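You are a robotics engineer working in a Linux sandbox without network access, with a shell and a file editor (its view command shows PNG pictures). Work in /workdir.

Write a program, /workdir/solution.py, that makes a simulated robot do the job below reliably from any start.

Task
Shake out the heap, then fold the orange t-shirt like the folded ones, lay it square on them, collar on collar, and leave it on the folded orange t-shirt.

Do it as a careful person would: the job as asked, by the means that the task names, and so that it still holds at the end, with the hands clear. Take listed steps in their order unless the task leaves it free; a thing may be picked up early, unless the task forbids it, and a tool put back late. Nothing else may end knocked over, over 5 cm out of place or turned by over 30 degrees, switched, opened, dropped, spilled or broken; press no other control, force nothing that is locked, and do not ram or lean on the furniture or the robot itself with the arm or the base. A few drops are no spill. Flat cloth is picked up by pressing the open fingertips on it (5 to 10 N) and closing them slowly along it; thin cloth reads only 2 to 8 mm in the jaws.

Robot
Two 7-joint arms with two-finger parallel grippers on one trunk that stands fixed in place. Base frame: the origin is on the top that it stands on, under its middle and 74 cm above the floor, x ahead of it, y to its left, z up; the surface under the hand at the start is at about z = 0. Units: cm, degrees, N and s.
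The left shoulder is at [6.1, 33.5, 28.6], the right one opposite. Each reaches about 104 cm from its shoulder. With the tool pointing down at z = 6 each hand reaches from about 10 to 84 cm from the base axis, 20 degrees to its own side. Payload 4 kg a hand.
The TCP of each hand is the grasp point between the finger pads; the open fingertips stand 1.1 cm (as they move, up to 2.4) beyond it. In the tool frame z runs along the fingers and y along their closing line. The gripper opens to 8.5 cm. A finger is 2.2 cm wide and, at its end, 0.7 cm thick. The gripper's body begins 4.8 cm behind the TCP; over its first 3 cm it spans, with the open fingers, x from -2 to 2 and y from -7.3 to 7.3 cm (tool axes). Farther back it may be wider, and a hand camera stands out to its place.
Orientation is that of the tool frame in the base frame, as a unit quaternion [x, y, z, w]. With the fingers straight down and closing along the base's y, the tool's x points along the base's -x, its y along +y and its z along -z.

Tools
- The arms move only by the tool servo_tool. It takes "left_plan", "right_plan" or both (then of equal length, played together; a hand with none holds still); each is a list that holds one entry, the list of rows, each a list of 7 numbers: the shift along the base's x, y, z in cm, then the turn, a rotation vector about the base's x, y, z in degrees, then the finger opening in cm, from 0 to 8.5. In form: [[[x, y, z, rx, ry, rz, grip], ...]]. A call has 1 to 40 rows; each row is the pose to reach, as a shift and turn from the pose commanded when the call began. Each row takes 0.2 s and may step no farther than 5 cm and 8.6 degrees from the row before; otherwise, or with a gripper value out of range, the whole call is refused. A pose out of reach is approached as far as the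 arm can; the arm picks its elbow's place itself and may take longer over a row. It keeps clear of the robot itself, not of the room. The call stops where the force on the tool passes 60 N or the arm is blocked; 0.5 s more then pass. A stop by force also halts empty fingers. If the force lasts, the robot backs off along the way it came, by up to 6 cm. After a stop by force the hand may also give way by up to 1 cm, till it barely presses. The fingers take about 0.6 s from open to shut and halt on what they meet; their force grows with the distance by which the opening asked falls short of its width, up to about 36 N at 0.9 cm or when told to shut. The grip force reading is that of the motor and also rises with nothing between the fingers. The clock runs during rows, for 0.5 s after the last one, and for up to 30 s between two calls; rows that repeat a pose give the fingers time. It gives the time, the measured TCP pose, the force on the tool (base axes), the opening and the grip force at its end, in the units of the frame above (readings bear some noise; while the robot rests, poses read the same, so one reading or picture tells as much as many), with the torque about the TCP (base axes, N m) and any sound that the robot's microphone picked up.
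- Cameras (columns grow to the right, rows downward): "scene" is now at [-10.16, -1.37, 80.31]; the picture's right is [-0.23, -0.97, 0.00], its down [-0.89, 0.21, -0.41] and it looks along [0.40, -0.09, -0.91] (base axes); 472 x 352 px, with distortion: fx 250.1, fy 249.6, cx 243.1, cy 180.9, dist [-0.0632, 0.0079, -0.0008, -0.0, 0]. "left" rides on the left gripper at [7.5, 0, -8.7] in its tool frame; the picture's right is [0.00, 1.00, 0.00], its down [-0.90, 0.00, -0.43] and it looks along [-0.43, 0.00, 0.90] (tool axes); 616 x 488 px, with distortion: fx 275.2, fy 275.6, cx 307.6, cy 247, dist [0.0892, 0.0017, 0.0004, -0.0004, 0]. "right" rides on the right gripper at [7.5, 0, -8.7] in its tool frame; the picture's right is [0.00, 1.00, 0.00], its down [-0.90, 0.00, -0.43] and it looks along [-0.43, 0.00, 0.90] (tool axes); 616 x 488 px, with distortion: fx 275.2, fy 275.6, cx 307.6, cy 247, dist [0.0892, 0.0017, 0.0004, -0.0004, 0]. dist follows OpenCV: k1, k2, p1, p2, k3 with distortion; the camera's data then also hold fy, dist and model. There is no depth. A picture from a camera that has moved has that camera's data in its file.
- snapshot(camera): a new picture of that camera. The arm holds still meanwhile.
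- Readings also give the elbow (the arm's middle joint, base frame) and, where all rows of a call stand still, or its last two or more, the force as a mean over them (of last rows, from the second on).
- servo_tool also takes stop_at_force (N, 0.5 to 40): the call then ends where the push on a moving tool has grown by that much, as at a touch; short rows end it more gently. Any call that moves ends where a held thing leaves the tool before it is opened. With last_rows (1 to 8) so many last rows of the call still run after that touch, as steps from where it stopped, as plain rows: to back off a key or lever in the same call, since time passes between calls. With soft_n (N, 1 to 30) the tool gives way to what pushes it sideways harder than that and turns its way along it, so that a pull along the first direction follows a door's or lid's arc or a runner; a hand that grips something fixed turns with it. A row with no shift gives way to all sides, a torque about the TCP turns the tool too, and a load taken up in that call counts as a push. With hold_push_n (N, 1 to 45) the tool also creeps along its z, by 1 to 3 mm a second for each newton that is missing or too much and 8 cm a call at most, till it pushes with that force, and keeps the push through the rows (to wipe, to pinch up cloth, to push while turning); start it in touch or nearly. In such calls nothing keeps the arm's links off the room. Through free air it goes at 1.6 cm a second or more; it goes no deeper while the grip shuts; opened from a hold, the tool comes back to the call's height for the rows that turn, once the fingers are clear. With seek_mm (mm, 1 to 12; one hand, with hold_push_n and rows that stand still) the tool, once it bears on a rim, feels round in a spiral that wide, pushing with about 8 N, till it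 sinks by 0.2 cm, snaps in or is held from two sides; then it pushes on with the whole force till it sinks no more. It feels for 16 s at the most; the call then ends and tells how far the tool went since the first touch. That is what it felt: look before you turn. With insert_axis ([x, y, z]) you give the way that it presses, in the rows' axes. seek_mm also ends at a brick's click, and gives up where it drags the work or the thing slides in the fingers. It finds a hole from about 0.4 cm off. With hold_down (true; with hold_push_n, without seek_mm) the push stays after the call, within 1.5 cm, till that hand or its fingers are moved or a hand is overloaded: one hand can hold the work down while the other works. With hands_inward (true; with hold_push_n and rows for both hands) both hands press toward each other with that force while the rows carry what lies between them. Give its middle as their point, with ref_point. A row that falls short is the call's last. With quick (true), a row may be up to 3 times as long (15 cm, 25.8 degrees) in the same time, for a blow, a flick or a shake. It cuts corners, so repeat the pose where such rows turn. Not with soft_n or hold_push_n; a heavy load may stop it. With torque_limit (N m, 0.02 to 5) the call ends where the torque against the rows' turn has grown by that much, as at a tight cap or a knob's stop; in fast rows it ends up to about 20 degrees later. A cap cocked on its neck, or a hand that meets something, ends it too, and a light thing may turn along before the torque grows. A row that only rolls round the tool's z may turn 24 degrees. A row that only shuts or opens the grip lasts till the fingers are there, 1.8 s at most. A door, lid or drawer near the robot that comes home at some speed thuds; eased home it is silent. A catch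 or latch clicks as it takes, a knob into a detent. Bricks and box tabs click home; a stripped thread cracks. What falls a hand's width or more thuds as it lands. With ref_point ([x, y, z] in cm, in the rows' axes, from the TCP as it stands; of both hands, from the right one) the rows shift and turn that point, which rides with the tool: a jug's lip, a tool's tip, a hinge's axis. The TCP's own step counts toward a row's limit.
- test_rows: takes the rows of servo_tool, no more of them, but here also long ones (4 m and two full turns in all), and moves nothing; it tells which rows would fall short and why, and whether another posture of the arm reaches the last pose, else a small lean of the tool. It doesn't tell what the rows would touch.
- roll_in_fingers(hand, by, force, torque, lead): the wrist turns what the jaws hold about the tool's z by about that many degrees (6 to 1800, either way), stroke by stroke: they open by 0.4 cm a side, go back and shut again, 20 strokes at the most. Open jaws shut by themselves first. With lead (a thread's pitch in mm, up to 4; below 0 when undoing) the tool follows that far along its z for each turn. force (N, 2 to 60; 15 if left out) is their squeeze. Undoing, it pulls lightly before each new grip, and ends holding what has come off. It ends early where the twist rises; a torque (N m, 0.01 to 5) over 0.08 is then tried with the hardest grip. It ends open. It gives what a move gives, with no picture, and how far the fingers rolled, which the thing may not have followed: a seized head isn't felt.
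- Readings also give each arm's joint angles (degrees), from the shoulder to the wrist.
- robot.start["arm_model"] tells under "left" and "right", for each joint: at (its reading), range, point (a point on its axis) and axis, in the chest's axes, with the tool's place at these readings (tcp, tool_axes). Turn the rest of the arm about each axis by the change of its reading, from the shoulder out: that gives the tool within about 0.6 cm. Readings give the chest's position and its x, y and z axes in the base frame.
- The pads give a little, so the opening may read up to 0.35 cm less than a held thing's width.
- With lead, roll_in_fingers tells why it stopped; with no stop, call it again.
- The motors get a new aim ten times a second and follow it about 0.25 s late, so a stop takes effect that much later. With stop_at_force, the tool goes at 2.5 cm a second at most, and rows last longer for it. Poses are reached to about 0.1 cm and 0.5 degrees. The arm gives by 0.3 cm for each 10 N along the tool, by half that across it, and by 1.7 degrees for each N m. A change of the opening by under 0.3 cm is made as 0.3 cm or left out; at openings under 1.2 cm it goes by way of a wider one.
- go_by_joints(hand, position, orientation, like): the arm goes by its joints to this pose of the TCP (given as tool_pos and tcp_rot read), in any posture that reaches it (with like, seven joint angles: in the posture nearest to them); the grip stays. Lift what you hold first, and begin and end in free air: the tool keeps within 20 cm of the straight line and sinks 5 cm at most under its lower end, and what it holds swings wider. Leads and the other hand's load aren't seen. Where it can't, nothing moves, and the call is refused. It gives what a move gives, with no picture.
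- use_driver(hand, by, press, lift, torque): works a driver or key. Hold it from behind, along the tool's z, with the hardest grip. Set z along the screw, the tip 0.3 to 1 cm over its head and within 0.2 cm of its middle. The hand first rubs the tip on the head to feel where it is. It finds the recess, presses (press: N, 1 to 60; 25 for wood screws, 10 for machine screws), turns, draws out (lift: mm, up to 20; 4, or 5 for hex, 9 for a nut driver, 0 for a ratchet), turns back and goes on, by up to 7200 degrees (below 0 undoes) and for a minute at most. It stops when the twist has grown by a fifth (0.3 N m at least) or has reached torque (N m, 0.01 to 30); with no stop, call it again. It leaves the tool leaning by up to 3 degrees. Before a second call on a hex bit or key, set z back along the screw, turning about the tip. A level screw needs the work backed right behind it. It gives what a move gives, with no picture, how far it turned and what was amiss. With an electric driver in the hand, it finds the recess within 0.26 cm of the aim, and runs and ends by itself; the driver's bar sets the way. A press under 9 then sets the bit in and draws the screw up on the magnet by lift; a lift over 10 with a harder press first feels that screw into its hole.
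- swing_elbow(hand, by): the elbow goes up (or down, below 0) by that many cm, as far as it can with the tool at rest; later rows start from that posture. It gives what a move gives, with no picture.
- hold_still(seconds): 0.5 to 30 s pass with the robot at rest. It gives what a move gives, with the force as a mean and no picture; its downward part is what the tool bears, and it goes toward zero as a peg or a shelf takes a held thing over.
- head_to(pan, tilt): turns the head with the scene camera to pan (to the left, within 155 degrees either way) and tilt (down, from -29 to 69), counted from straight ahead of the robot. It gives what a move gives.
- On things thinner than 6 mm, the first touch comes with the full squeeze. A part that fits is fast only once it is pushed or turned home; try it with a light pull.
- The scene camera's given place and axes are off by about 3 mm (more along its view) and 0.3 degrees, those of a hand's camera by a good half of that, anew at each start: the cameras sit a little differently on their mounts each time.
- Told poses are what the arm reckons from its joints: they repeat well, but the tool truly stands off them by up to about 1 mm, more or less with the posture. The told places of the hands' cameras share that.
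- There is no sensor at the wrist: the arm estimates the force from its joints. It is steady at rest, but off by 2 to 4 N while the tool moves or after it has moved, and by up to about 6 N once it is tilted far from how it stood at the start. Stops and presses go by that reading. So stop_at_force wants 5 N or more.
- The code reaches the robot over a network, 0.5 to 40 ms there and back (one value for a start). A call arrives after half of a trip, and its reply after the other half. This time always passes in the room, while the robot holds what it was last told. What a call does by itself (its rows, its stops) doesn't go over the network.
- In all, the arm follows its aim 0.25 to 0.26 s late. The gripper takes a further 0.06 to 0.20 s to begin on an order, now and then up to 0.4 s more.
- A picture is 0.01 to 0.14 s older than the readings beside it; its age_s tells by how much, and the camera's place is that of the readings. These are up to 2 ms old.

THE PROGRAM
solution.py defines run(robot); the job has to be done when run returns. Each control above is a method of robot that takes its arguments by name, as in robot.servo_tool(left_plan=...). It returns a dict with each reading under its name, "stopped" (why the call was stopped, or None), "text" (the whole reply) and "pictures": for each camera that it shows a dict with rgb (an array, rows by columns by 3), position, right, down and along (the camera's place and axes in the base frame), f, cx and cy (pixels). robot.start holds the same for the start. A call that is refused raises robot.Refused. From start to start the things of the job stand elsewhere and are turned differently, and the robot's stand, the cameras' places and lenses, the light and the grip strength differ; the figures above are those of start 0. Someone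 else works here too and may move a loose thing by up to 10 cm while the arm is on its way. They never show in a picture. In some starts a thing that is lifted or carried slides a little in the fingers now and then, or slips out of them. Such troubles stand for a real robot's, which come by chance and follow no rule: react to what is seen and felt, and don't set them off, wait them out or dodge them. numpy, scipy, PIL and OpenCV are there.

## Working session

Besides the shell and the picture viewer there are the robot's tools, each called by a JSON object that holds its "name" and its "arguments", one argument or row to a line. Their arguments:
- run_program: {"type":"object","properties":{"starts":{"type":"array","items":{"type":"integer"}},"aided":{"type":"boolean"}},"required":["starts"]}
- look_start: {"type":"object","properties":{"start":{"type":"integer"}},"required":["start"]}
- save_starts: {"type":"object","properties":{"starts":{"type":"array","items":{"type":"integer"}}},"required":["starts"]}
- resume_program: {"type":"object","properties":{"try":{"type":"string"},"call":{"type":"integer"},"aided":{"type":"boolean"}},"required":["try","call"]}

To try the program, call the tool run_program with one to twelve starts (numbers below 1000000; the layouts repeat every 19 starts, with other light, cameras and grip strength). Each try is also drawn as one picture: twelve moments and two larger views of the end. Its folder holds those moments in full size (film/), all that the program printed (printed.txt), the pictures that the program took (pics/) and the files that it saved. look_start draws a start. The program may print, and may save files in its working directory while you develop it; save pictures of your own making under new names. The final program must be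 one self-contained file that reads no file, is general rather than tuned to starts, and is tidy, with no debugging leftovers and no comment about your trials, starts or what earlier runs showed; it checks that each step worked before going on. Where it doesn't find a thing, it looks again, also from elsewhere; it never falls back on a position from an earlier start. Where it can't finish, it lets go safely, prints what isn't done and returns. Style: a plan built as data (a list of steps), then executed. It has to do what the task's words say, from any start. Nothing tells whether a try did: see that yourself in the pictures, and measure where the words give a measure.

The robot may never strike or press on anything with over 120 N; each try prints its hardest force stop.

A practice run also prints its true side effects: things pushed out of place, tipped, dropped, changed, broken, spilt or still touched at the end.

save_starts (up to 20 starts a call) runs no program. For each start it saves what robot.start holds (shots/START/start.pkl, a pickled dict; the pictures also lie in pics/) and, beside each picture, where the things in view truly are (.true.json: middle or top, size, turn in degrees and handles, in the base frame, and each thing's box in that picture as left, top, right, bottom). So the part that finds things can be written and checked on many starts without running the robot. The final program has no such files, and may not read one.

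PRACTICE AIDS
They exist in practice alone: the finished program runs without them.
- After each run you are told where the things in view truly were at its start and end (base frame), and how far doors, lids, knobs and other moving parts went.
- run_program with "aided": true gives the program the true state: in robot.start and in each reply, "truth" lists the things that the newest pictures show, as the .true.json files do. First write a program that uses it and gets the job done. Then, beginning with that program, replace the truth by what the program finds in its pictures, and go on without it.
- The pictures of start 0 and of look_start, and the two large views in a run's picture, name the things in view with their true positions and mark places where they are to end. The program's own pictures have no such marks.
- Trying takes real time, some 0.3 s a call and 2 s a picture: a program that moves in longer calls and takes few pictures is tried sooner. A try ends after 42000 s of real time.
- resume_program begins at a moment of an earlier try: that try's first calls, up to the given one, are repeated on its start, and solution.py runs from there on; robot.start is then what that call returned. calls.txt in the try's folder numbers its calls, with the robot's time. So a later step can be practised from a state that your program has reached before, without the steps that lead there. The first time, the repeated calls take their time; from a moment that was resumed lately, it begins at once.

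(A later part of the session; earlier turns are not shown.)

```bash
cd /workdir; wc -l dev/sol.py; ls dev
```

```text
837 dev/sol.py
b1.py
base.py
base2.py
c1.py
cam.py
cloth.py
e1.py
elb.py
fake.py
go.py
ikfit.py
jit.py
k1.py
kin.py
l1.py
l2.py
l3.py
meas.py
mk.sh
mont.py
old
show.sh
sim.py
sol.py
sol_hem.py
t1.py
t2.py
two.sh
x1.py
```

```bash
cd /workdir; sed -n 1,420p dev/sol.py
```

```text
"""Shake out a heaped t-shirt, fold it like those on the pile and lay it square on them.

The shirt is brought into both hands by its sleeves, shaken and laid open, front up. It is then lifted
by its middle and laid down doubled, and at last lifted along one side and laid on the pile in an S,
which turns both sides under. Lengths are in cm.
"""
import time  #D
from collections import namedtuple

import cv2
import numpy as np
from scipy.spatial.transform import Rotation

HANDS = ("left", "right")
SIDE = {"left": 1, "right": -1}
OTHER = {"left": "right", "right": "left"}
AHEAD, LEFT, UP = np.eye(3)
HAND_LENGTH = 31.0                       # from the wrist to the TCP
WRIST_REACH = (29.0, 68.0)               # from the shoulder, with a margin
HAND_CAMERA = np.array([7.5, 0.0, -8.7])
EASY_POSTURE = [0, 0, 0, 90, 0, 90, 0]
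GRIP_DEPTH = 2.0                         # from the TCP to where held cloth leaves the fingers
PINCH_GAP = 4.5
EMPTY_GAP = 0.1

# The shirt's pattern: u toward its left sleeve, v toward its collar, from the middle of the print.
HALF_OUTLINE = [(0, 16.3), (4, 17), (8, 19), (9.6, 17.4), (21.7, 12.5), (36.9, 2.9), (30.1, -10.1),
                (25, -9.3), (24, -17), (24, -47)]
STRIPES = [(-22, -17), (-33.5, -28)]     # on the front alone
PRINT_SIZE = (10.3, 2.3)                 # half its width and height
SLEEVE_TIP = np.array([36.9, 2.9])
SLEEVE_WAY = np.array([0.966, 0.26])     # the way that this corner points
COLLAR_TOP = 19.0
SIDE_FOLD = 13.75
CROSS_FOLD = -17.3
PILE_HEIGHT = 3.7
PATTERN_CORNER = np.array([-60.0, -70.0])
PATTERN_SCALE = 4                        # pixels per cm
BARE, CLOTH, STRIPE, PRINT = range(4)

SHOW = (51, 4, 72)                       # where the hands hold the shirt up before the head
LONGEST_SPAN = 75
MAX_ROUNDS = 5

Pose = namedtuple("Pose", "point rot grip", defaults=(None, None, None))


class Setback(Exception):
    """A step did not work; the shirt has to be taken up afresh."""


def note(*a):  #D
    print(*[np.round(x, 2).tolist() if isinstance(x, (np.ndarray, float)) else x for x in a], flush=True)  #D


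def unit(vector):
    return np.asarray(vector, float) / np.linalg.norm(vector)


def level(vector):
    return np.asarray(vector, float) * (1, 1, 0)


def turned(vector, degrees):
    return Rotation.from_euler("z", degrees, degrees=True).apply(vector)


class Frame(namedtuple("Frame", "origin u v")):
    """A plane in the room, with the axes of the shirt's pattern."""

    def at(self, u, v, up=0.0):
        return self.origin + np.multiply.outer(u, self.u) + np.multiply.outer(v, self.v) + up * UP

    def grid(self, us, vs):
        return self.at(*np.meshgrid(us, vs))

    def place_of(self, point):
        return np.stack([(point - self.origin) @ self.u, (point - self.origin) @ self.v], -1)


# ---------------------------------------------------------------- seeing

def draw_pattern(half_width=99.0, bottom=-99.0):
    """The flat shirt as a map of BARE, CLOTH, STRIPE and PRINT, cut off at the given folds."""
    outline = np.array(HALF_OUTLINE + [(-u, v) for u, v in HALF_OUTLINE[:0:-1]])
    image = np.zeros((110 * PATTERN_SCALE, 120 * PATTERN_SCALE), np.uint8)
    cv2.fillPoly(image, [np.round((outline - PATTERN_CORNER) * PATTERN_SCALE).astype(np.int32)], CLOTH)
    v, u = np.indices(image.shape) / PATTERN_SCALE + PATTERN_CORNER[::-1, None, None]
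    for low, high in STRIPES:
        image[(v > low) & (v < high) & (image > 0)] = STRIPE
    image[(abs(u) < PRINT_SIZE[0]) & (abs(v) < PRINT_SIZE[1])] = PRINT
    image[(abs(u) > half_width) | (v < bottom)] = BARE
    return image


OPEN = draw_pattern()
DOUBLED = draw_pattern(bottom=CROSS_FOLD)
FOLDED = draw_pattern(SIDE_FOLD, CROSS_FOLD)


def pattern_at(pattern, places):
    index = np.round((places - PATTERN_CORNER) * PATTERN_SCALE).astype(int)
    return pattern[index[..., 1].clip(0, pattern.shape[0] - 1), index[..., 0].clip(0, pattern.shape[1] - 1)]


def hang_length(place):
    """How long the shirt hangs from this place."""
    return np.linalg.norm(np.array(HALF_OUTLINE) - (-abs(place[0]), place[1]), axis=1).max()


def colours(picture, points):
    """What the picture shows at a 2-D array of points in the room; black outside its view."""
    ray = points - picture["position"]
    depth = np.maximum(ray @ picture["along"], 1e-3)
    x, y = ray @ picture["right"] / depth, ray @ picture["down"] / depth
    k1, k2, p1, p2, k3 = picture["dist"]
    r = np.minimum(x * x + y * y, 3)
    gain = 1 + r * (k1 + r * (k2 + r * k3))
    column = (x * gain + 2 * p1 * x * y + p2 * (r + 2 * x * x)) * picture["f"] + picture["cx"]
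    row = (y * gain + 2 * p2 * x * y + p1 * (r + 2 * y * y)) * picture["fy"] + picture["cy"]
    column[r >= 3] = -9
    return cv2.remap(picture["rgb"], column.astype(np.float32), row.astype(np.float32),
                     cv2.INTER_LINEAR).astype(np.float32)


def is_orange(rgb):
    red, green, blue = np.moveaxis(rgb + 4, -1, 0)
    return (red > 1.42 * green) & (green > 1.3 * blue) & (red > 60)


def evidence(rgb):
    """1 where orange cloth shows, -1 where something else does, 0 where it is dark or out of view."""
    return np.where(is_orange(rgb), 1, np.where(rgb[..., 0] > 85, -1, 0)).astype(np.float32)


def over_pile(pile, points, margin):
    u, v = np.moveaxis(pile.place_of(points), -1, 0)
    return (abs(u) < SIDE_FOLD + margin) & (v > CROSS_FOLD - margin) & (v < COLLAR_TOP + margin)


def before_pile(pile, picture, points, margin=2.5):
    """Which of the points have the pile behind them, as the picture's camera sees them."""
    ray = points - picture["position"]
    reach = (PILE_HEIGHT / 2 - picture["position"][2]) / np.minimum(ray[..., 2], -1e-3)
    return over_pile(pile, picture["position"] + ray * reach[..., None], margin)


def match(picture, pattern, guess, centre, half, slack, turns, pile=None, scale=2):
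    """Shift and turn a level frame till the window centre +- half of the pattern fits the picture.

    Gives the frame and the share of the window that agrees less the share that does not.
    """
    us, vs = (np.arange(-size * scale, size * scale + 1) / scale for size in half)
    kinds = pattern_at(pattern, np.stack(np.meshgrid(us, vs), -1) + centre)
    wanted = np.choose(kinds, [-1, 1, -1, 0]).astype(np.float32)
    us, vs = (np.arange(-(size + slack) * scale, (size + slack) * scale + 1) / scale for size in half)
    best = (guess, -1.0)
    for degrees in turns:
        window = Frame(guess.at(*centre), turned(guess.u, degrees), turned(guess.v, degrees))
        points = window.grid(us, vs)
        seen = evidence(colours(picture, points))
        if pile is not None:
            seen[before_pile(pile, picture, points, 1.5) & (seen > 0)] = 0
        fits = cv2.GaussianBlur(cv2.matchTemplate(seen, wanted, cv2.TM_CCORR), (3, 3), 0) / abs(wanted).sum()
        _, score, _, spot = cv2.minMaxLoc(fits)
        if score > best[1]:
            best = (window._replace(origin=window.at(*(np.array(spot) / scale - slack - centre))), score)
    return best


def match_pile(picture, guess, slack, turn):
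    centre, half = np.array([0.0, 1.0]), (18, 22)
    rough, _ = match(picture, FOLDED, guess, centre, half, slack, range(-turn, turn + 1, 5), scale=1)
    return match(picture, FOLDED, rough, centre, half, 2, np.arange(-3.5, 3.6, 0.7), scale=4)


def loose_cloth(picture, pile, centre, half, scale):
    """The largest stretch of orange beside the pile: its mask, and the table point of each pixel."""
    xs, ys = (np.arange(-size, size, 1 / scale) for size in half)
    points = Frame(level(centre) + 0.5 * UP, AHEAD, LEFT).grid(xs, ys)
    mask = is_orange(colours(picture, points)) & ~before_pile(pile, picture, points)
    mask = cv2.morphologyEx(mask.astype(np.uint8), cv2.MORPH_OPEN, np.ones((scale, scale), np.uint8))
    _, parts = cv2.connectedComponents(cv2.dilate(mask, np.ones((7 * scale, 7 * scale), np.uint8)))
    sizes = np.bincount(parts[mask > 0], minlength=2)
    return mask * (parts == max(1, sizes.argmax())), points


def outer_corner(mask, points, scale, merit, inset):
    """A point just inside that place of the outline which has the highest merit."""
    outlines, _ = cv2.findContours(mask.astype(np.uint8), cv2.RETR_EXTERNAL, cv2.CHAIN_APPROX_NONE)
    outlines = [outline[:, 0] for outline in outlines if cv2.contourArea(outline) > 12 * scale ** 2]
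    inside = points[cv2.distanceTransform(mask.astype(np.uint8), cv2.DIST_L2, 5) > inset * scale]
    if not outlines or not len(inside):
        return None
    columns, rows = np.vstack(outlines).T
    corner = points[rows, columns][merit[rows, columns].argmax()]
    return level(inside[np.linalg.norm(inside - corner, axis=1).argmin()])


def heap_shape(mask, points, scale):
    """The middle of a heap's bulk, and for each pixel how far and slender it sticks out from there."""
    disc = cv2.getStructuringElement(cv2.MORPH_ELLIPSE, (11 * scale + 1,) * 2)
    bulk = cv2.morphologyEx(mask.astype(np.uint8), cv2.MORPH_CLOSE, disc)
    depth = cv2.distanceTransform(bulk, cv2.DIST_L2, 5)
    middle = level(points[depth >= 0.7 * depth.max()].mean(0))
    return middle, np.linalg.norm(points - middle, axis=2) - 25 * cv2.GaussianBlur(bulk.astype(np.float32), (0, 0), 5 * scale)


def hanging_tip(pictures, top):
    """The lowest tip of what hangs from top: where the outlines in all the pictures meet."""
    offsets = np.arange(-14.0, 14.1, 0.8)
    x, y = (a.ravel() for a in np.meshgrid(offsets, offsets))
    heights = np.arange(9.0, top[2] - 20, 0.7)
    points = level(top) + np.stack(np.broadcast_arrays(x, y, heights[:, None]), -1)
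    votes = np.array([evidence(colours(picture, points)) for picture in pictures])
    solid = (votes.min(0) >= 0) & (votes.sum(0) >= 2)
    runs = np.flatnonzero(np.convolve(solid.sum(1) >= 2, np.ones(8), "valid") == 8)
    if not len(runs):
        return None
    near_tip = slice(runs[0] + 1, runs[0] + 4)
    return level(points[near_tip][solid[near_tip]].mean(0)) + UP * heights[runs[0]]


def sharpened_tip(pictures, tip):
    """Where the rays to the cloth's lowest point cross, in close pictures taken level with the tip."""
    normal, moment = 0.002 * np.eye(3), 0.002 * tip
    for picture in pictures:
        across = unit(np.cross(tip - picture["position"], UP))
        points = Frame(tip, across, UP).grid(np.arange(-10, 10, 0.15), np.arange(-4, 6, 0.15))
        mask = cv2.morphologyEx(is_orange(colours(picture, points)).astype(np.uint8), cv2.MORPH_OPEN, np.ones((3, 3)))
        _, parts = cv2.connectedComponents(mask)
        hanging = points[np.isin(parts, parts[-1][mask[-1] > 0])]
        if len(hanging):
            lowest = hanging[hanging[:, 2].argmin()]
            end = hanging[np.linalg.norm((hanging - lowest) * (1, 1, 2.5), axis=1) < 3]
            ray = unit(level(end.mean(0)) + UP * lowest[2] - picture["position"])
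            off_ray = np.eye(3) - np.outer(ray, ray)
            normal, moment = normal + off_ray, moment + off_ray @ picture["position"]
    return np.linalg.solve(normal, moment)


def ridge_sag(picture, left, right):
    """How far the top of the cloth between the hands sags in the middle."""
    span = np.linalg.norm(right - left)
    shares, depths = np.linspace(0.2, 0.8, 25), np.arange(-6, 30, 0.25)
    seen = is_orange(colours(picture, Frame(left, unit(right - left), -UP).grid(shares * span, depths)))
    solid = cv2.erode(seen.astype(np.uint8), np.ones((5, 1), np.uint8)) > 0
    tops = np.where(solid.any(0), depths[solid.argmax(0)] - 0.5, depths[-1])
    return float(np.percentile(tops / (4 * shares * (1 - shares)), 35))


def flap_places(ends, span, side, along, depth):
    """The pattern's places on one of the two flaps that hang from the line between the held ends."""
    line = (ends[1] - ends[0]) / span
    down = side * unit([-line[1], line[0]])
    return ends[0] + along[..., None] * line + depth[..., None] * down


def hanging_look(ends, span, side, along, depth):
    """Where a shirt so held shows orange, with the given side's flap nearer to the camera."""
    near, far = (pattern_at(OPEN, flap_places(ends, span, k, along, depth)) for k in (side, -side))
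    kinds = np.where(near != BARE, near, far)
    front_shows = (near != BARE) == (side < 0)
    return (kinds != BARE) & ~((kinds == STRIPE) & front_shows)


def read_hold(picture, pile, left, right, sag, expected):
    """Which places of the pattern the two hands hold, and how well that explains the picture."""
    span = np.linalg.norm(right - left)
    along, depth = np.meshgrid(np.arange(-14, span + 14, 1.25), np.arange(0, 70, 1.25))
    droop = sag * np.maximum(0, 4 * along / span * (1 - along / span)) * np.maximum(0, 1 - depth / 35)
    points = Frame(left, unit(right - left), -UP).at(along, depth + droop)
    seen = is_orange(colours(picture, points))
    counts = ~(before_pile(pile, picture, points) & seen)
    along, depth, seen = along[counts], depth[counts], seen[counts]

    def merit(ends, side):
        drawn = hanging_look(ends, span, side, along, depth)
        slack = np.linalg.norm(ends[1] - ends[0]) - span - 2
        surprise = sum(min(30, np.linalg.norm(end - expected[h])) for h, end in zip(HANDS, ends) if h in expected)
        surprise += 12 * (ends[0, 0] < ends[1, 0])
        return (drawn & seen).sum() / max(1, (drawn | seen).sum()) - 0.0006 * slack ** 2 - 0.0015 * surprise

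    def refined(score, ends, side):
        for step in (3, 1.5, 0.75):
            for _ in range(5):
                tries = [ends + step * way.reshape(2, 2) for way in np.vstack([np.eye(4), -np.eye(4)])]
                scores = [merit(other, side) for other in tries]
                if max(scores) <= score:
                    break
                score, ends = max(scores), tries[np.argmax(scores)]
        return score, ends, side

    marks = [(22.5, -45.5), (12, -45.5), (34, 2), (30, -8), (20, 11), (7.5, 17), (22, -25)]
    marks += [(-u, v) for u, v in marks]
    pairs = [np.array([a, b], float) for a in marks for b in marks]
    seeds = [(merit(ends, side), ends, side) for ends in pairs for side in (1, -1)
             if -8 < np.linalg.norm(ends[1] - ends[0]) - span < 14]
    if not seeds:
        return {}, 0.0
    seeds.sort(key=lambda seed: -seed[0])
    fits = [refined(*seed) for seed in seeds[:8]]
    note("fits", [(round(float(f[0]), 2), f[1].round().astype(int).tolist(), f[2]) for f in sorted(fits, key=lambda f: -f[0])[:5]])  #D
    score, ends, _ = max(fits, key=lambda fit: fit[0])
    return dict(zip(HANDS, ends)), score


# ---------------------------------------------------------------- moving

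def fingertip(gap):
    """How far the fingertips stand beyond the TCP."""
    return float(np.interp(gap, [0, 2, 4, 6, 8.5], [2.4, 2.33, 2.14, 1.8, 1.1]))


def tool_rotation(jaws, fingers):
    jaws = unit(jaws - fingers * (jaws @ fingers))
    return Rotation.from_matrix(np.stack([np.cross(jaws, fingers), jaws, fingers], 1))


class Arms:
    """Moves both hands through lists of poses and watches what they hold."""

    def __init__(self, robot):
        self.robot = robot
        self.state = robot.start
        self.shoulder = {h: np.array([6.05, 33.5 * SIDE[h], 28.6]) for h in HANDS}
        self.pose = {h: self.measured(h, 8.5) for h in HANDS}
        self.holding = set()
        self.t0 = time.time()  #D

    def measured(self, hand, grip):
        return Pose(np.array(self.state[hand + "_tool_pos"]), Rotation.from_quat(self.state[hand + "_tcp_rot"]), grip)

    def tip(self, hand):
        pose = self.pose[hand]
        return pose.point + pose.rot.apply(UP) * GRIP_DEPTH

    def span(self):
        return np.linalg.norm(self.tip("left") - self.tip("right"))

    def push(self, hand):
        return self.state[hand + "_contact_force"][2]

    def picture(self, camera):
        reply = self.robot.snapshot(camera=camera)
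        self.log("snap " + camera, reply, True)  #D
        picture = dict(reply["pictures"][camera])
        picture.update({key: np.array(picture[key]) for key in ("position", "right", "down", "along")})
        return picture

    def log(self, tag, s, short=False):  #D
        t = [t for t in s.get("truth") or [] if "work" in t["name"]]  #D
        print(f"[{time.time() - self.t0:.0f}s sim {s.get('time_s', '')}] {tag} {(s.get('stopped') or '')[:100]}", *([] if short else [f"\n   {h[0]} {np.round(s[h + '_tool_pos'], 1).tolist()} F{s[h + '_contact_force']} gap {s[h + '_finger_gap']} q{np.round(s[h + '_joint angles']).astype(int).tolist()}" for h in HANDS]), *([f"T {t[0]['own_corners']} {t[0]['neck']} {t[0].get('lies_open')}"] if t and short else []), flush=True)  #D

    def aim(self, hand, point, fingers=-UP, camera=None, grip=None):
        """The pose at point whose fingers are as near to the given direction as the wrist allows."""
        line = point - self.shoulder[hand]
        far, fingers = np.linalg.norm(line), unit(fingers)
        least, most = (np.arccos(np.clip((far ** 2 + HAND_LENGTH ** 2 - reach ** 2) / (2 * far * HAND_LENGTH), -1, 1))
                       for reach in WRIST_REACH)
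        angle = np.clip(np.arccos(fingers @ line / far), least, most)
        fingers = unit(line) * np.cos(angle) + unit(fingers - line * (fingers @ line) / far ** 2) * np.sin(angle)
        camera = line - HAND_LENGTH * fingers if camera is None else camera
        return Pose(point, tool_rotation(np.cross(camera, UP), fingers), grip)

    def bearing(self, hand, point, fingers, camera=None):
        """The like pose that has the held cloth at point."""
        pose = self.aim(hand, point - unit(fingers) * GRIP_DEPTH, fingers, camera)
        return pose._replace(point=point - pose.rot.apply(UP) * GRIP_DEPTH)

    def flat_rotation(self, hand, point, camera):
        """A rotation with both fingertips level at point, the camera as near as may be to that side."""
        options = []
        for turn in range(-90, 91, 10):
            facing = turned(unit(level(camera)), turn)
            for lean in range(-44, 45, 4):
                fingers = facing * np.sin(np.radians(lean)) - UP * np.cos(np.radians(lean))
                reach = [np.linalg.norm(point + UP * z - HAND_LENGTH * fingers - self.shoulder[hand]) for z in (2, 10)]
                strain = max(0, WRIST_REACH[0] - 1 - min(reach)) + max(0, max(reach) - WRIST_REACH[1] - 1)
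                options.append((abs(turn) + 1.5 * abs(lean) + 100 * strain, facing, fingers))
        _, facing, fingers = min(options, key=lambda option: option[0])
        return tool_rotation(np.cross(facing, UP), fingers)

    def move(self, *ways, pace=4.8, turn=8.4):
        """Go through the ways, each a dict of Poses by hand; it may set its own "pace" or "rows"."""
        hands = [h for h in HANDS if any(h in way for way in ways)]
        rows = [{h: self.pose[h] for h in hands}]
        for way in ways:
            old = rows[-1]
            new = {h: Pose(*(a if b is None else b for a, b in zip(old[h], way.get(h, Pose())))) for h in hands}
            spin = {h: (new[h].rot * old[h].rot.inv()).as_rotvec() for h in hands}
            count = int(np.ceil(max([way.get("rows", 1)]
                                    + [np.linalg.norm(new[h].point - old[h].point) / way.get("pace", pace) for h in hands]
                                    + [np.degrees(np.linalg.norm(spin[h])) / turn for h in hands])))
            rows += [{h: Pose(old[h].point + (new[h].point - old[h].point) * share,
                              Rotation.from_rotvec(spin[h] * share) * old[h].rot, new[h].grip) for h in hands}
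                     for share in np.arange(1, count + 1) / count]
        for first in range(1, len(rows), 40):
            self.play(rows[first:first + 40], quick=pace > 4.8 or turn > 8.4)

    def play(self, rows, quick):
        plans = {h + "_plan": [[[*map(float, row[h].point - self.pose[h].point),
                                 *map(float, (row[h].rot * self.pose[h].rot.inv()).as_rotvec(degrees=True)),
                                 float(row[h].grip)] for row in rows]] for h in rows[0]}
        t = self.robot.test_rows(**plans)["text"]  #D
        if "short" in t: print("TEST", t[:400])  #D
        self.state = self.robot.servo_tool(quick=quick, **plans)
        self.log(f"{len(rows)} rows", self.state)  #D
        miss = 0.0
        for hand, goal in rows[-1].items():
            reached = self.measured(hand, goal.grip)
            off = np.linalg.norm(reached.point - goal.point)
            there = off < 1 and (reached.rot * goal.rot.inv()).magnitude() < 0.06 and not self.state["stopped"]
            self.pose[hand] = goal if there else reached
            miss = max(miss, off)
            if goal.grip > 1:
                self.holding.discard(hand)
        lost = {h for h in self.holding if self.state[h + "_finger_gap"] < EMPTY_GAP}
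        self.holding -= lost
        if lost:
```

```bash
cd /workdir; sed -n 420,840p dev/sol.py
```

```text
        if lost:
            raise Setback("the shirt slipped out of the fingers")
        if self.state["stopped"] or miss > 4:
            raise Setback(self.state["stopped"] or "a hand did not get to its place")

    def swift(self, *ways):
        self.move(*ways, pace=9, turn=15)

    def carry(self, *ways):
        self.move(*ways, pace=7, turn=12)

    def wait(self, seconds):
        self.state = self.robot.hold_still(seconds=seconds)

    def unwind(self, hand, pose):
        """Take the empty hand to the pose with all its joints near the middle of their ranges."""
        try:
            self.state = self.robot.go_by_joints(hand=hand, position=pose.point.tolist(),
                                                 orientation=pose.rot.as_quat().tolist(), like=EASY_POSTURE)
            self.log("joints", self.state)  #D
            self.pose[hand] = self.measured(hand, self.pose[hand].grip)
        except self.robot.Refused as refusal:
            print("REFUSED", refusal)  #D
            self.swift({hand: pose})

    def overhead(self, hand, target, height):
        """The pose that puts this hand's camera over the target."""
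        camera = unit(level(target - self.shoulder[hand]))
        point = level(target) + UP * (height - 9) - camera * 6
        rot = self.aim(hand, point, 0.18 * camera - UP).rot
        return self.aim(hand, level(target) + UP * height - rot.apply(HAND_CAMERA), 0.18 * camera - UP, grip=8.5)

    def hover(self, hand, point, camera, height=20):
        """The pose before point from which the hand looks at it and then goes to pinch there."""
        rot = self.flat_rotation(hand, point, camera)
        fingers = rot.apply(UP)
        return self.aim(hand, point + fingers * height / fingers[2], fingers, np.cross(UP, rot.apply(LEFT)), PINCH_GAP)

    def pinch(self, spots, *approach):
        """Press the open fingertips on the cloth and close them along it; spots: point and camera side."""
        rots = {h: self.flat_rotation(h, *spots[h]) for h in spots}
        sunk = {h: 0.05 for h in spots}

        def touch(gap, up=0.0, **extra):
            return {**extra, **{h: Pose(spots[h][0] - rot.apply([0, 0, fingertip(gap)])
                                        + UP * (up - sunk[h] + abs(rot.apply(AHEAD)[2])), rot, gap)
                                for h, rot in rots.items()}}

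        free = {h: self.push(h) for h in spots}
        self.swift(*approach, touch(PINCH_GAP, 7), touch(PINCH_GAP, 2, rows=1), touch(PINCH_GAP, pace=1.05))
        for _ in range(6):
            push = {h: self.push(h) - free[h] for h in spots}
            note("push", push)  #D
            if all(2.5 < force < 14 for force in push.values()):
                break
            for hand, force in push.items():
                sunk[hand] += np.clip((8 - force) * 0.03, -1, 0.25)
            self.move(touch(PINCH_GAP))
        self.move(touch(3), touch(1.5), touch(0, 0.1))
        return self.took(*spots)

    def took(self, *hands):
        full = {h for h in hands if self.state[h + "_finger_gap"] > EMPTY_GAP}
        self.holding |= full
        return full == set(hands)

    def letting_go(self, hands, shift, gap=PINCH_GAP, start=None):
        """The ways that open these hands where they are and then draw them off the cloth."""
        start = start or self.pose
        return [{"rows": 3, **{h: Pose(grip=gap) for h in hands}},
                {"pace": 4.8, **{h: Pose(start[h].point + shift) for h in hands}}]


# ---------------------------------------------------------------- the job

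class Job:
    """The steps of the job and what they hand on to each other."""

    def __init__(self, robot):
        self.arms = Arms(robot)
        self.pile = None                 # the frame of the pile's top shirt
        self.shirt = None                # the frame of the shirt while it lies spread
        self.hold = {}                   # the places of the pattern that the hands hold

    def beside_pile(self, x, offset):
        """The table point at this x that lies by offset to the left of the pile's middle line."""
        point = self.pile.at(offset, 0.0)
        return level(point + self.pile.v * (x - point[0]) / self.pile.v[0])

    def pair(self, x, y, z, span, lean=0.6, cameras=False, **extra):
        """Both hands side by side, span apart; with cameras, these face each other."""
        way = dict(extra)
        for hand, side in SIDE.items():
            point = np.array([x, y + side * span / 2, z], float)
            point[2] = max(z, 2.5 + PILE_HEIGHT * over_pile(self.pile, point, 5))
            way[hand] = self.arms.bearing(hand, point, AHEAD * lean - LEFT * side * 0.35 - UP,
                                          -LEFT * side if cameras else None)
        return way

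    def find_pile(self):
        arms = self.arms
        for hand in HANDS:
            arms.unwind(hand, arms.overhead(hand, np.array([44, 48.0 * SIDE[hand], 0]), 55))
        anywhere = Frame(np.array([42, 0, PILE_HEIGHT]), LEFT, -AHEAD)
        for pan in (0, -30, 30):
            arms.robot.head_to(pan=pan, tilt=58)
            pile, score = match_pile(arms.picture("scene"), anywhere, 55, 30)
            note("pile", pile.origin, float(np.degrees(np.arctan2(-pile.u[0], pile.u[1]))), score)  #D
            if score > 0.75:
                break
        else:
            raise Setback("the pile is not in sight")
        hand = "left" if pile.origin[1] > 30 else "right"
        arms.swift({hand: arms.overhead(hand, pile.at(0.0, 1.0), 58)})
        closer, score = match_pile(arms.picture(hand), pile, 12, 10)
        note("pile", closer.origin, float(np.degrees(np.arctan2(-closer.u[0], closer.u[1]))), score)  #D
        self.pile = closer if score > 0.75 else pile
        arms.robot.head_to(pan=8, tilt=41)

    def find_shirt(self):
        """The middle of the shirt where it lies beside the pile, or None."""
        best, most = None, 60
        for camera in (*HANDS, "scene"):
            mask, points = loose_cloth(self.arms.picture(camera), self.pile, np.array([35.0, 0, 0]), (42, 110), 1)
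            if mask.sum() > most:
                best, most = level(points[mask > 0].mean(0)), mask.sum()
        return best

    def find_loose_end(self, hand, middle, inset):
        """A point on the end that sticks out farthest from the heap, seen twice alike from above."""
        arms, spot, post = self.arms, None, middle
        for height in (55, 46, 46, 46):
            line = level(post - arms.shoulder[hand])
            post = post + unit(line) * max(0, 27 - np.linalg.norm(line))
            arms.swift({hand: arms.overhead(hand, post, height), OTHER[hand]: self.aside(OTHER[hand])})
            mask, points = loose_cloth(arms.picture(hand), self.pile, middle, (40, 45), 4)
            if not mask.any():
                return None
            middle, merit = heap_shape(mask, points, 4)
            before, spot = spot, outer_corner(mask, points, 4, merit, inset)
            note("edge", middle, spot)  #D
            if spot is None or before is not None and np.linalg.norm(spot - before) < 3:
                break
            post = (middle + spot) / 2
        return spot

    def take_edge(self):
        arms = self.arms
        for attempt in range(5):
            if arms.holding:
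                return
            middle = self.find_shirt()
            if middle is None:
                raise Setback("the shirt is not in sight")
            hand = "left" if middle[1] > -10 else "right"
            spot = self.find_loose_end(hand, middle, 2 + 0.3 * attempt)
            if spot is not None:
                camera = spot - arms.shoulder[hand]
                self.hold = {hand: SLEEVE_TIP * (SIDE[hand], 1)}
                if arms.pinch({hand: (spot + 0.2 * UP, camera)}, {hand: arms.hover(hand, spot, camera, 19)}):
                    return
                arms.swift({hand: arms.hover(hand, spot, camera, 19)})
            arms.swift({hand: self.aside(hand)})
        raise Setback("the shirt could not be pinched")

    def handy_side(self, hand, point, axis):
        """That end of the axis on which the hand's camera rides with less of a roll of the wrist."""
        return axis * (1 if axis @ (point - self.arms.shoulder[hand]) > 0 else -1)

    def aside(self, hand):
        return self.arms.aim(hand, np.array([42, 42.0 * SIDE[hand], 42]), AHEAD * 0.4 - UP, grip=8.5)

    def take_lowest(self, holder):
        """Hang the shirt from one hand, take its lowest tip with the other and spread it out."""
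        arms, taker, side = self.arms, OTHER[holder], SIDE[holder]
        spots = [self.beside_pile(42, 27 * side), self.beside_pile(42, -38 * side)]
        spots[0][1] = side * max(spots[0][1] * side, 8)
        foot = min(spots, key=lambda spot: abs(spot[1] - 12 * side))
        toward = LEFT * side

        def viewing(tip, back, aside=0.0):
            return arms.aim(taker, tip + UP * 6 - toward * back + AHEAD * aside, toward - 0.15 * UP, -toward, 8.5)

        def reaching(tip, back):
            fingers = unit(toward + UP * np.clip((tip[2] - 17) / 28, -0.15, 0.4))
            return arms.aim(taker, tip + UP * 1.4 - fingers * back, fingers, -toward, 8.5)

        start, tip = arms.pose[holder].point, foot + UP * 22
        ways = [{holder: arms.aim(holder, foot + UP * 95, [1, -0.3 * side, -0.2]), taker: viewing(tip, 19, 17)}]
        if start[2] < 30:
            ways[:0] = [{holder: Pose(start + UP * 7)},
                        {holder: arms.aim(holder, foot + UP * 36, [0.3, 0, -1]), taker: viewing(tip + UP * 5, 32, 17)}]
        arms.carry(*ways)
        for attempt in range(5):
            if attempt:
                arms.carry({taker: viewing(foot + UP * tip[2], 19, 17)})
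            arms.wait(0.8)
            aslant = arms.picture(taker)
            guess, tip = tip, hanging_tip([aslant, arms.picture("scene")], arms.tip(holder))
            note("tip", tip)  #D
            if tip is None or abs(tip[2] - guess[2]) > 4:
                tip = foot + UP * min(guess[2] + 15, 60) if tip is None else tip
                continue
            arms.swift({taker: viewing(level(tip + foot) / 2 + UP * tip[2], 16)})
            close = [aslant, arms.picture(taker)]
            guess, tip = tip, hanging_tip(close + [arms.picture("scene")], arms.tip(holder))
            note("tip", tip)  #D
            if tip is None:
                tip = guess
                continue
            tip = sharpened_tip(close, tip)
            note("tip", tip)  #D
            arms.move({taker: reaching(tip, 11)}, {taker: reaching(tip, -0.3)}, {}, {taker: Pose(grip=0), "rows": 3})
            if arms.took(taker):
                break
            arms.carry({taker: reaching(tip, 15)})
        else:
            raise Setback("the hanging shirt could not be gripped")
        arms.carry(self.pair(*SHOW, min(arms.span() - 2, LONGEST_SPAN), 1.2), {})

    def look_at_hold(self):
        """Draw the shirt taut between the hands and read from its look where they hold it."""
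        arms = self.arms
        for tries_left in (3, 2, 1, 0):
            picture = arms.picture("scene")
            sag, span = ridge_sag(picture, arms.tip("left"), arms.tip("right")), arms.span()
            note("sag", sag, span)  #D
            if sag < 0.08 * span or span > LONGEST_SPAN - 1 or not tries_left:
                break
            slack = 8 * sag ** 2 / (3 * span)
            arms.move(self.pair(*SHOW, min(span + np.clip(slack, 1, 8), LONGEST_SPAN), 1.2, rows=2), {})
        hold, score = read_hold(picture, self.pile, arms.tip("left"), arms.tip("right"), sag, self.hold)
        note("hold", hold, score)  #D
        self.hold = hold if score > 0.5 else {}

    def at_sleeve(self, hand):
        u, v = self.hold[hand]
        return u * SIDE[hand] > 19 and v > -8

    def hang_of(self, places):
        """How far from the left hand and how deep these places of the pattern hang."""
        line = unit(self.hold["right"] - self.hold["left"])
        return (places - self.hold["left"]) @ line, abs((places - self.hold["left"]) @ [-line[1], line[0]])

    def next_regrip(self):
        """The hand whose own sleeve hangs lowest, clear of the hem, and can be taken next; or None."""
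        for hand in self.hold:
            place = SLEEVE_TIP * (SIDE[hand], 1)
            _, depths = self.hang_of(np.array([place, place * (-1, 1), HALF_OUTLINE[-1], np.multiply(HALF_OUTLINE[-1], (-1, 1))]))
            if not self.at_sleeve(hand) and depths[0] > max(depths[1:]) + 6:
                return hand
        return None

    def regrip(self, hand):
        """Trail the shirt on the table so that this hand's sleeve lies bare, and take it by its tip."""
        arms, place, way = self.arms, SLEEVE_TIP * (SIDE[hand], 1), SLEEVE_WAY * (SIDE[hand], 1)
        along, depth = self.hang_of(place)
        span = arms.span()
        along *= span / np.linalg.norm(self.hold["left"] - self.hold["right"])
        spots = [self.beside_pile(48, offset) for offset in (29, 39, -29)]
        spot = min(spots, key=lambda s: abs(s[1] + along - span / 2) + 3 * max(0, -SIDE[hand] * s[1] - 20))
        y = spot[1] + along - span / 2
        arms.move(self.pair(spot[0] + 24, y, depth + 13, span, 1.2, pace=6.5), self.pair(spot[0] + 7, y, depth + 1, span, 0.8),
                  self.pair(spot[0] - 27, y, max(7, depth - 27), span, 0.1),
                  self.pair(spot[0] - 29, y, 8, span, 0), pace=5.5, turn=10)
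        camera = spot - arms.shoulder[hand]
        arms.swift(*arms.letting_go([hand], UP * 9, 6), {hand: arms.hover(hand, spot, camera, 26)})

        line = unit(self.hold["right"] - self.hold["left"])
        down = unit(place - self.hold["left"] - line * ((place - self.hold["left"]) @ line))
        outward = unit(AHEAD * (way @ down + 0.3) - LEFT * (way @ line))
        for height in (30, 26):
            mask, points = loose_cloth(arms.picture(hand), self.pile, spot, (16, 16), 4)
            corner = outer_corner(mask, points, 4, points @ outward, 1.8)
            note("corner", corner, "expected", spot, outward)  #D
            if corner is not None and arms.pinch({hand: (corner, self.handy_side(hand, corner, np.cross(outward, UP)))}):
                break
            arms.swift({hand: arms.hover(hand, spot, camera, height)})
        else:
            raise Setback("the sleeve could not be pinched")
        self.hold[hand] = place - 2.5 * way
        span = min(arms.span(), 0.92 * np.linalg.norm(self.hold["left"] - self.hold["right"]))
        arms.carry({hand: Pose(arms.pose[hand].point + UP * 8)},
                   self.pair(42, y * 0.6, 40, 0.85 * span, 0.4), self.pair(*SHOW, span, 1.2), {})

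    def take_sleeves(self):
        arms = self.arms
        newest, kept = "right", None
        for _ in range(7):
            if len(arms.holding) == 1:
                newest = OTHER[min(arms.holding)]
                self.hold.pop(newest, None)
                self.take_lowest(OTHER[newest])
            self.look_at_hold()
            if self.hold and all(self.at_sleeve(h) for h in HANDS):
                return
            hand = self.next_regrip()
            if hand:
                newest, kept = hand, None
                self.regrip(hand)
            else:
                outermost = max(self.hold, key=lambda h: hang_length(self.hold[h]) + 20 * self.at_sleeve(h), default=newest)
                kept = outermost if outermost != kept else newest
                arms.carry(*arms.letting_go([OTHER[kept]], LEFT * SIDE[kept] * -8, 8.5))
        raise Setback("the sleeves were not found")

    def shake(self):
        span = self.arms.span()
        up, down = (self.pair(x, 4, z, span - 3, 1.2, rows=1) for x, z in ((54, 81), (48, 70)))
        self.arms.move(*[up, {}, down, {}] * 2, self.pair(*SHOW, span, 1.2, rows=3), pace=14, turn=20)
        self.arms.picture("scene")  #D

    def lay_open(self):
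        arms = self.arms
        span = arms.span()
        y = max(self.beside_pile(x, 41)[1] for x in (35, 52))
        arms.move(self.pair(62, y, 62, span, 1.2), self.pair(72, y, 55, span, 1.2, pace=3.5),
                  self.pair(64, y, 42, span, 1.0), self.pair(23, y, 5, span, 0.1), pace=5.5, turn=10)
        left, right = self.hold["left"], self.hold["right"]
        u = turned(LEFT, -np.degrees(np.arctan2(*(left - right)[::-1])))
        frame = Frame(level(arms.tip("left") + arms.tip("right")) / 2 + 0.2 * UP, u, turned(u, 90))
        self.shirt = frame._replace(origin=frame.at(*(left + right) / -2))

    def take_middle(self):
        arms = self.arms
        places = {h: np.array([22.0 * SIDE[h], CROSS_FOLD]) for h in HANDS}
        cameras = {h: -LEFT * SIDE[h] for h in HANDS}
        arms.swift(*arms.letting_go(HANDS, UP * 9, 6),
                   {h: arms.hover(h, level(self.shirt.at(*places[h])), cameras[h], 24) for h in HANDS})
        arms.picture("scene")  #D
        spots = {}
        for hand in HANDS:
            frame, score = match(arms.picture(hand), OPEN, self.shirt, places[hand] - (0, 6), (9, 13), 10,
                                 range(-15, 16, 3), self.pile)
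            spots[hand] = level(frame.at(*places[hand]))
            note("middle", hand, spots[hand], score)  #D
            if score < 0.5:
                raise Setback("the shirt does not lie open")
        across = spots["left"] - spots["right"]
        if not arms.pinch({h: (spots[h], -across * SIDE[h]) for h in HANDS}):
            raise Setback("the shirt's sides could not be pinched")
        self.hold = places

    def lay_doubled(self):
        arms = self.arms
        middle, span = (arms.tip("left") + arms.tip("right")) / 2, arms.span() - 0.5
        y = self.beside_pile(35, 40)[1]
        if y > 20:
            y = min(self.beside_pile(x, -21)[1] for x in (22, 48))
        y -= SIDE_FOLD
        arms.move({h: Pose(arms.pose[h].point + UP * 6) for h in HANDS},
                  self.pair(middle[0] - 6, middle[1], 41, span, 0, True, pace=7),
                  self.pair(24, y, 41, span, 0, True), self.pair(17, y, 37, span, 0, True, pace=3),
                  self.pair(51.5, y, 2.5, span, -0.4, True), pace=5, turn=10)
        self.shirt = Frame(np.array([51.5 + CROSS_FOLD, y, 0.3]), LEFT, -AHEAD)

    def take_side(self):
        arms = self.arms
        near = "left"
        self.hold = {near: np.array([SIDE_FOLD, 9.5]), OTHER[near]: np.array([SIDE_FOLD, CROSS_FOLD + 4])}
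        arms.swift(*arms.letting_go(HANDS, UP * 9 + AHEAD * 3, 3.5),
                   {"left": arms.overhead("left", self.shirt.at(8.0, 2.0), 52), "right": self.aside("right")})
        arms.picture("scene")  #D
        frame, score = match(arms.picture("left"), DOUBLED, self.shirt, np.array([2.0, 1.0]), (26, 22), 5,
                             np.arange(-6, 6.1, 1.5), self.pile, scale=3)
        note("doubled", frame.origin, frame.u, "expected", self.shirt.origin, score)  #D
        if score < 0.5:
            raise Setback("the shirt does not lie doubled")
        self.shirt = frame
        spots = {h: (level(frame.at(*self.hold[h])) + 0.1 * UP, -frame.v) for h in HANDS}
        arms.swift({"left": arms.hover("left", *spots["left"], 14)}, {"right": arms.hover("right", *spots["right"], 14)})
        if not arms.pinch(spots):
            raise Setback("the doubled shirt could not be pinched")

    def lay_on_pile(self):
        arms, pile = self.arms, self.pile

        def line(u, up, lean, **extra):
            return {**extra, **{h: arms.bearing(h, pile.at(u, self.hold[h][1], up), -UP - pile.u * lean * SIDE[h], -pile.v)
                                for h in HANDS}}

        clear = {h: arms.bearing(h, arms.tip(h) + UP * 30, -UP - LEFT * 0.4 * SIDE[h], AHEAD) for h in HANDS}
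        arms.move({h: Pose(arms.pose[h].point + UP * 6) for h in HANDS}, clear, line(16, 54, 0.7))
        arms.picture("scene")  #D
        arms.move(line(12, 51.3, 0.7), line(-14, 26.6, 0.6), line(13, 1.5, 0.2))
        arms.picture("scene")  #D
        arms.swift(*arms.letting_go(HANDS, UP * 9 + pile.u * 3, 4))

    def check(self):
        arms = self.arms
        arms.swift({"left": self.aside("left")}, {"right": arms.overhead("right", self.pile.at(0.0, 1.0), 50)})
        arms.picture("right")
        arms.picture("scene")


PLAN = [
    ("find the pile", Job.find_pile),
    ("take the shirt by its edge", Job.take_edge),
    ("take it by both sleeves", Job.take_sleeves),
    ("shake it out", Job.shake),
    ("lay it open", Job.lay_open),
    ("take it by its middle", Job.take_middle),
    ("lay it down doubled", Job.lay_doubled),
    ("take it along one side", Job.take_side),
    ("fold it onto the pile", Job.lay_on_pile),
    ("check it", Job.check),
]


def run(robot):
    job = Job(robot)
    for name, step in PLAN:
        print("==", name)  #D
        try:
            step(job)
        except Setback as setback:
            print("not done:", name, setback)
            return
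```

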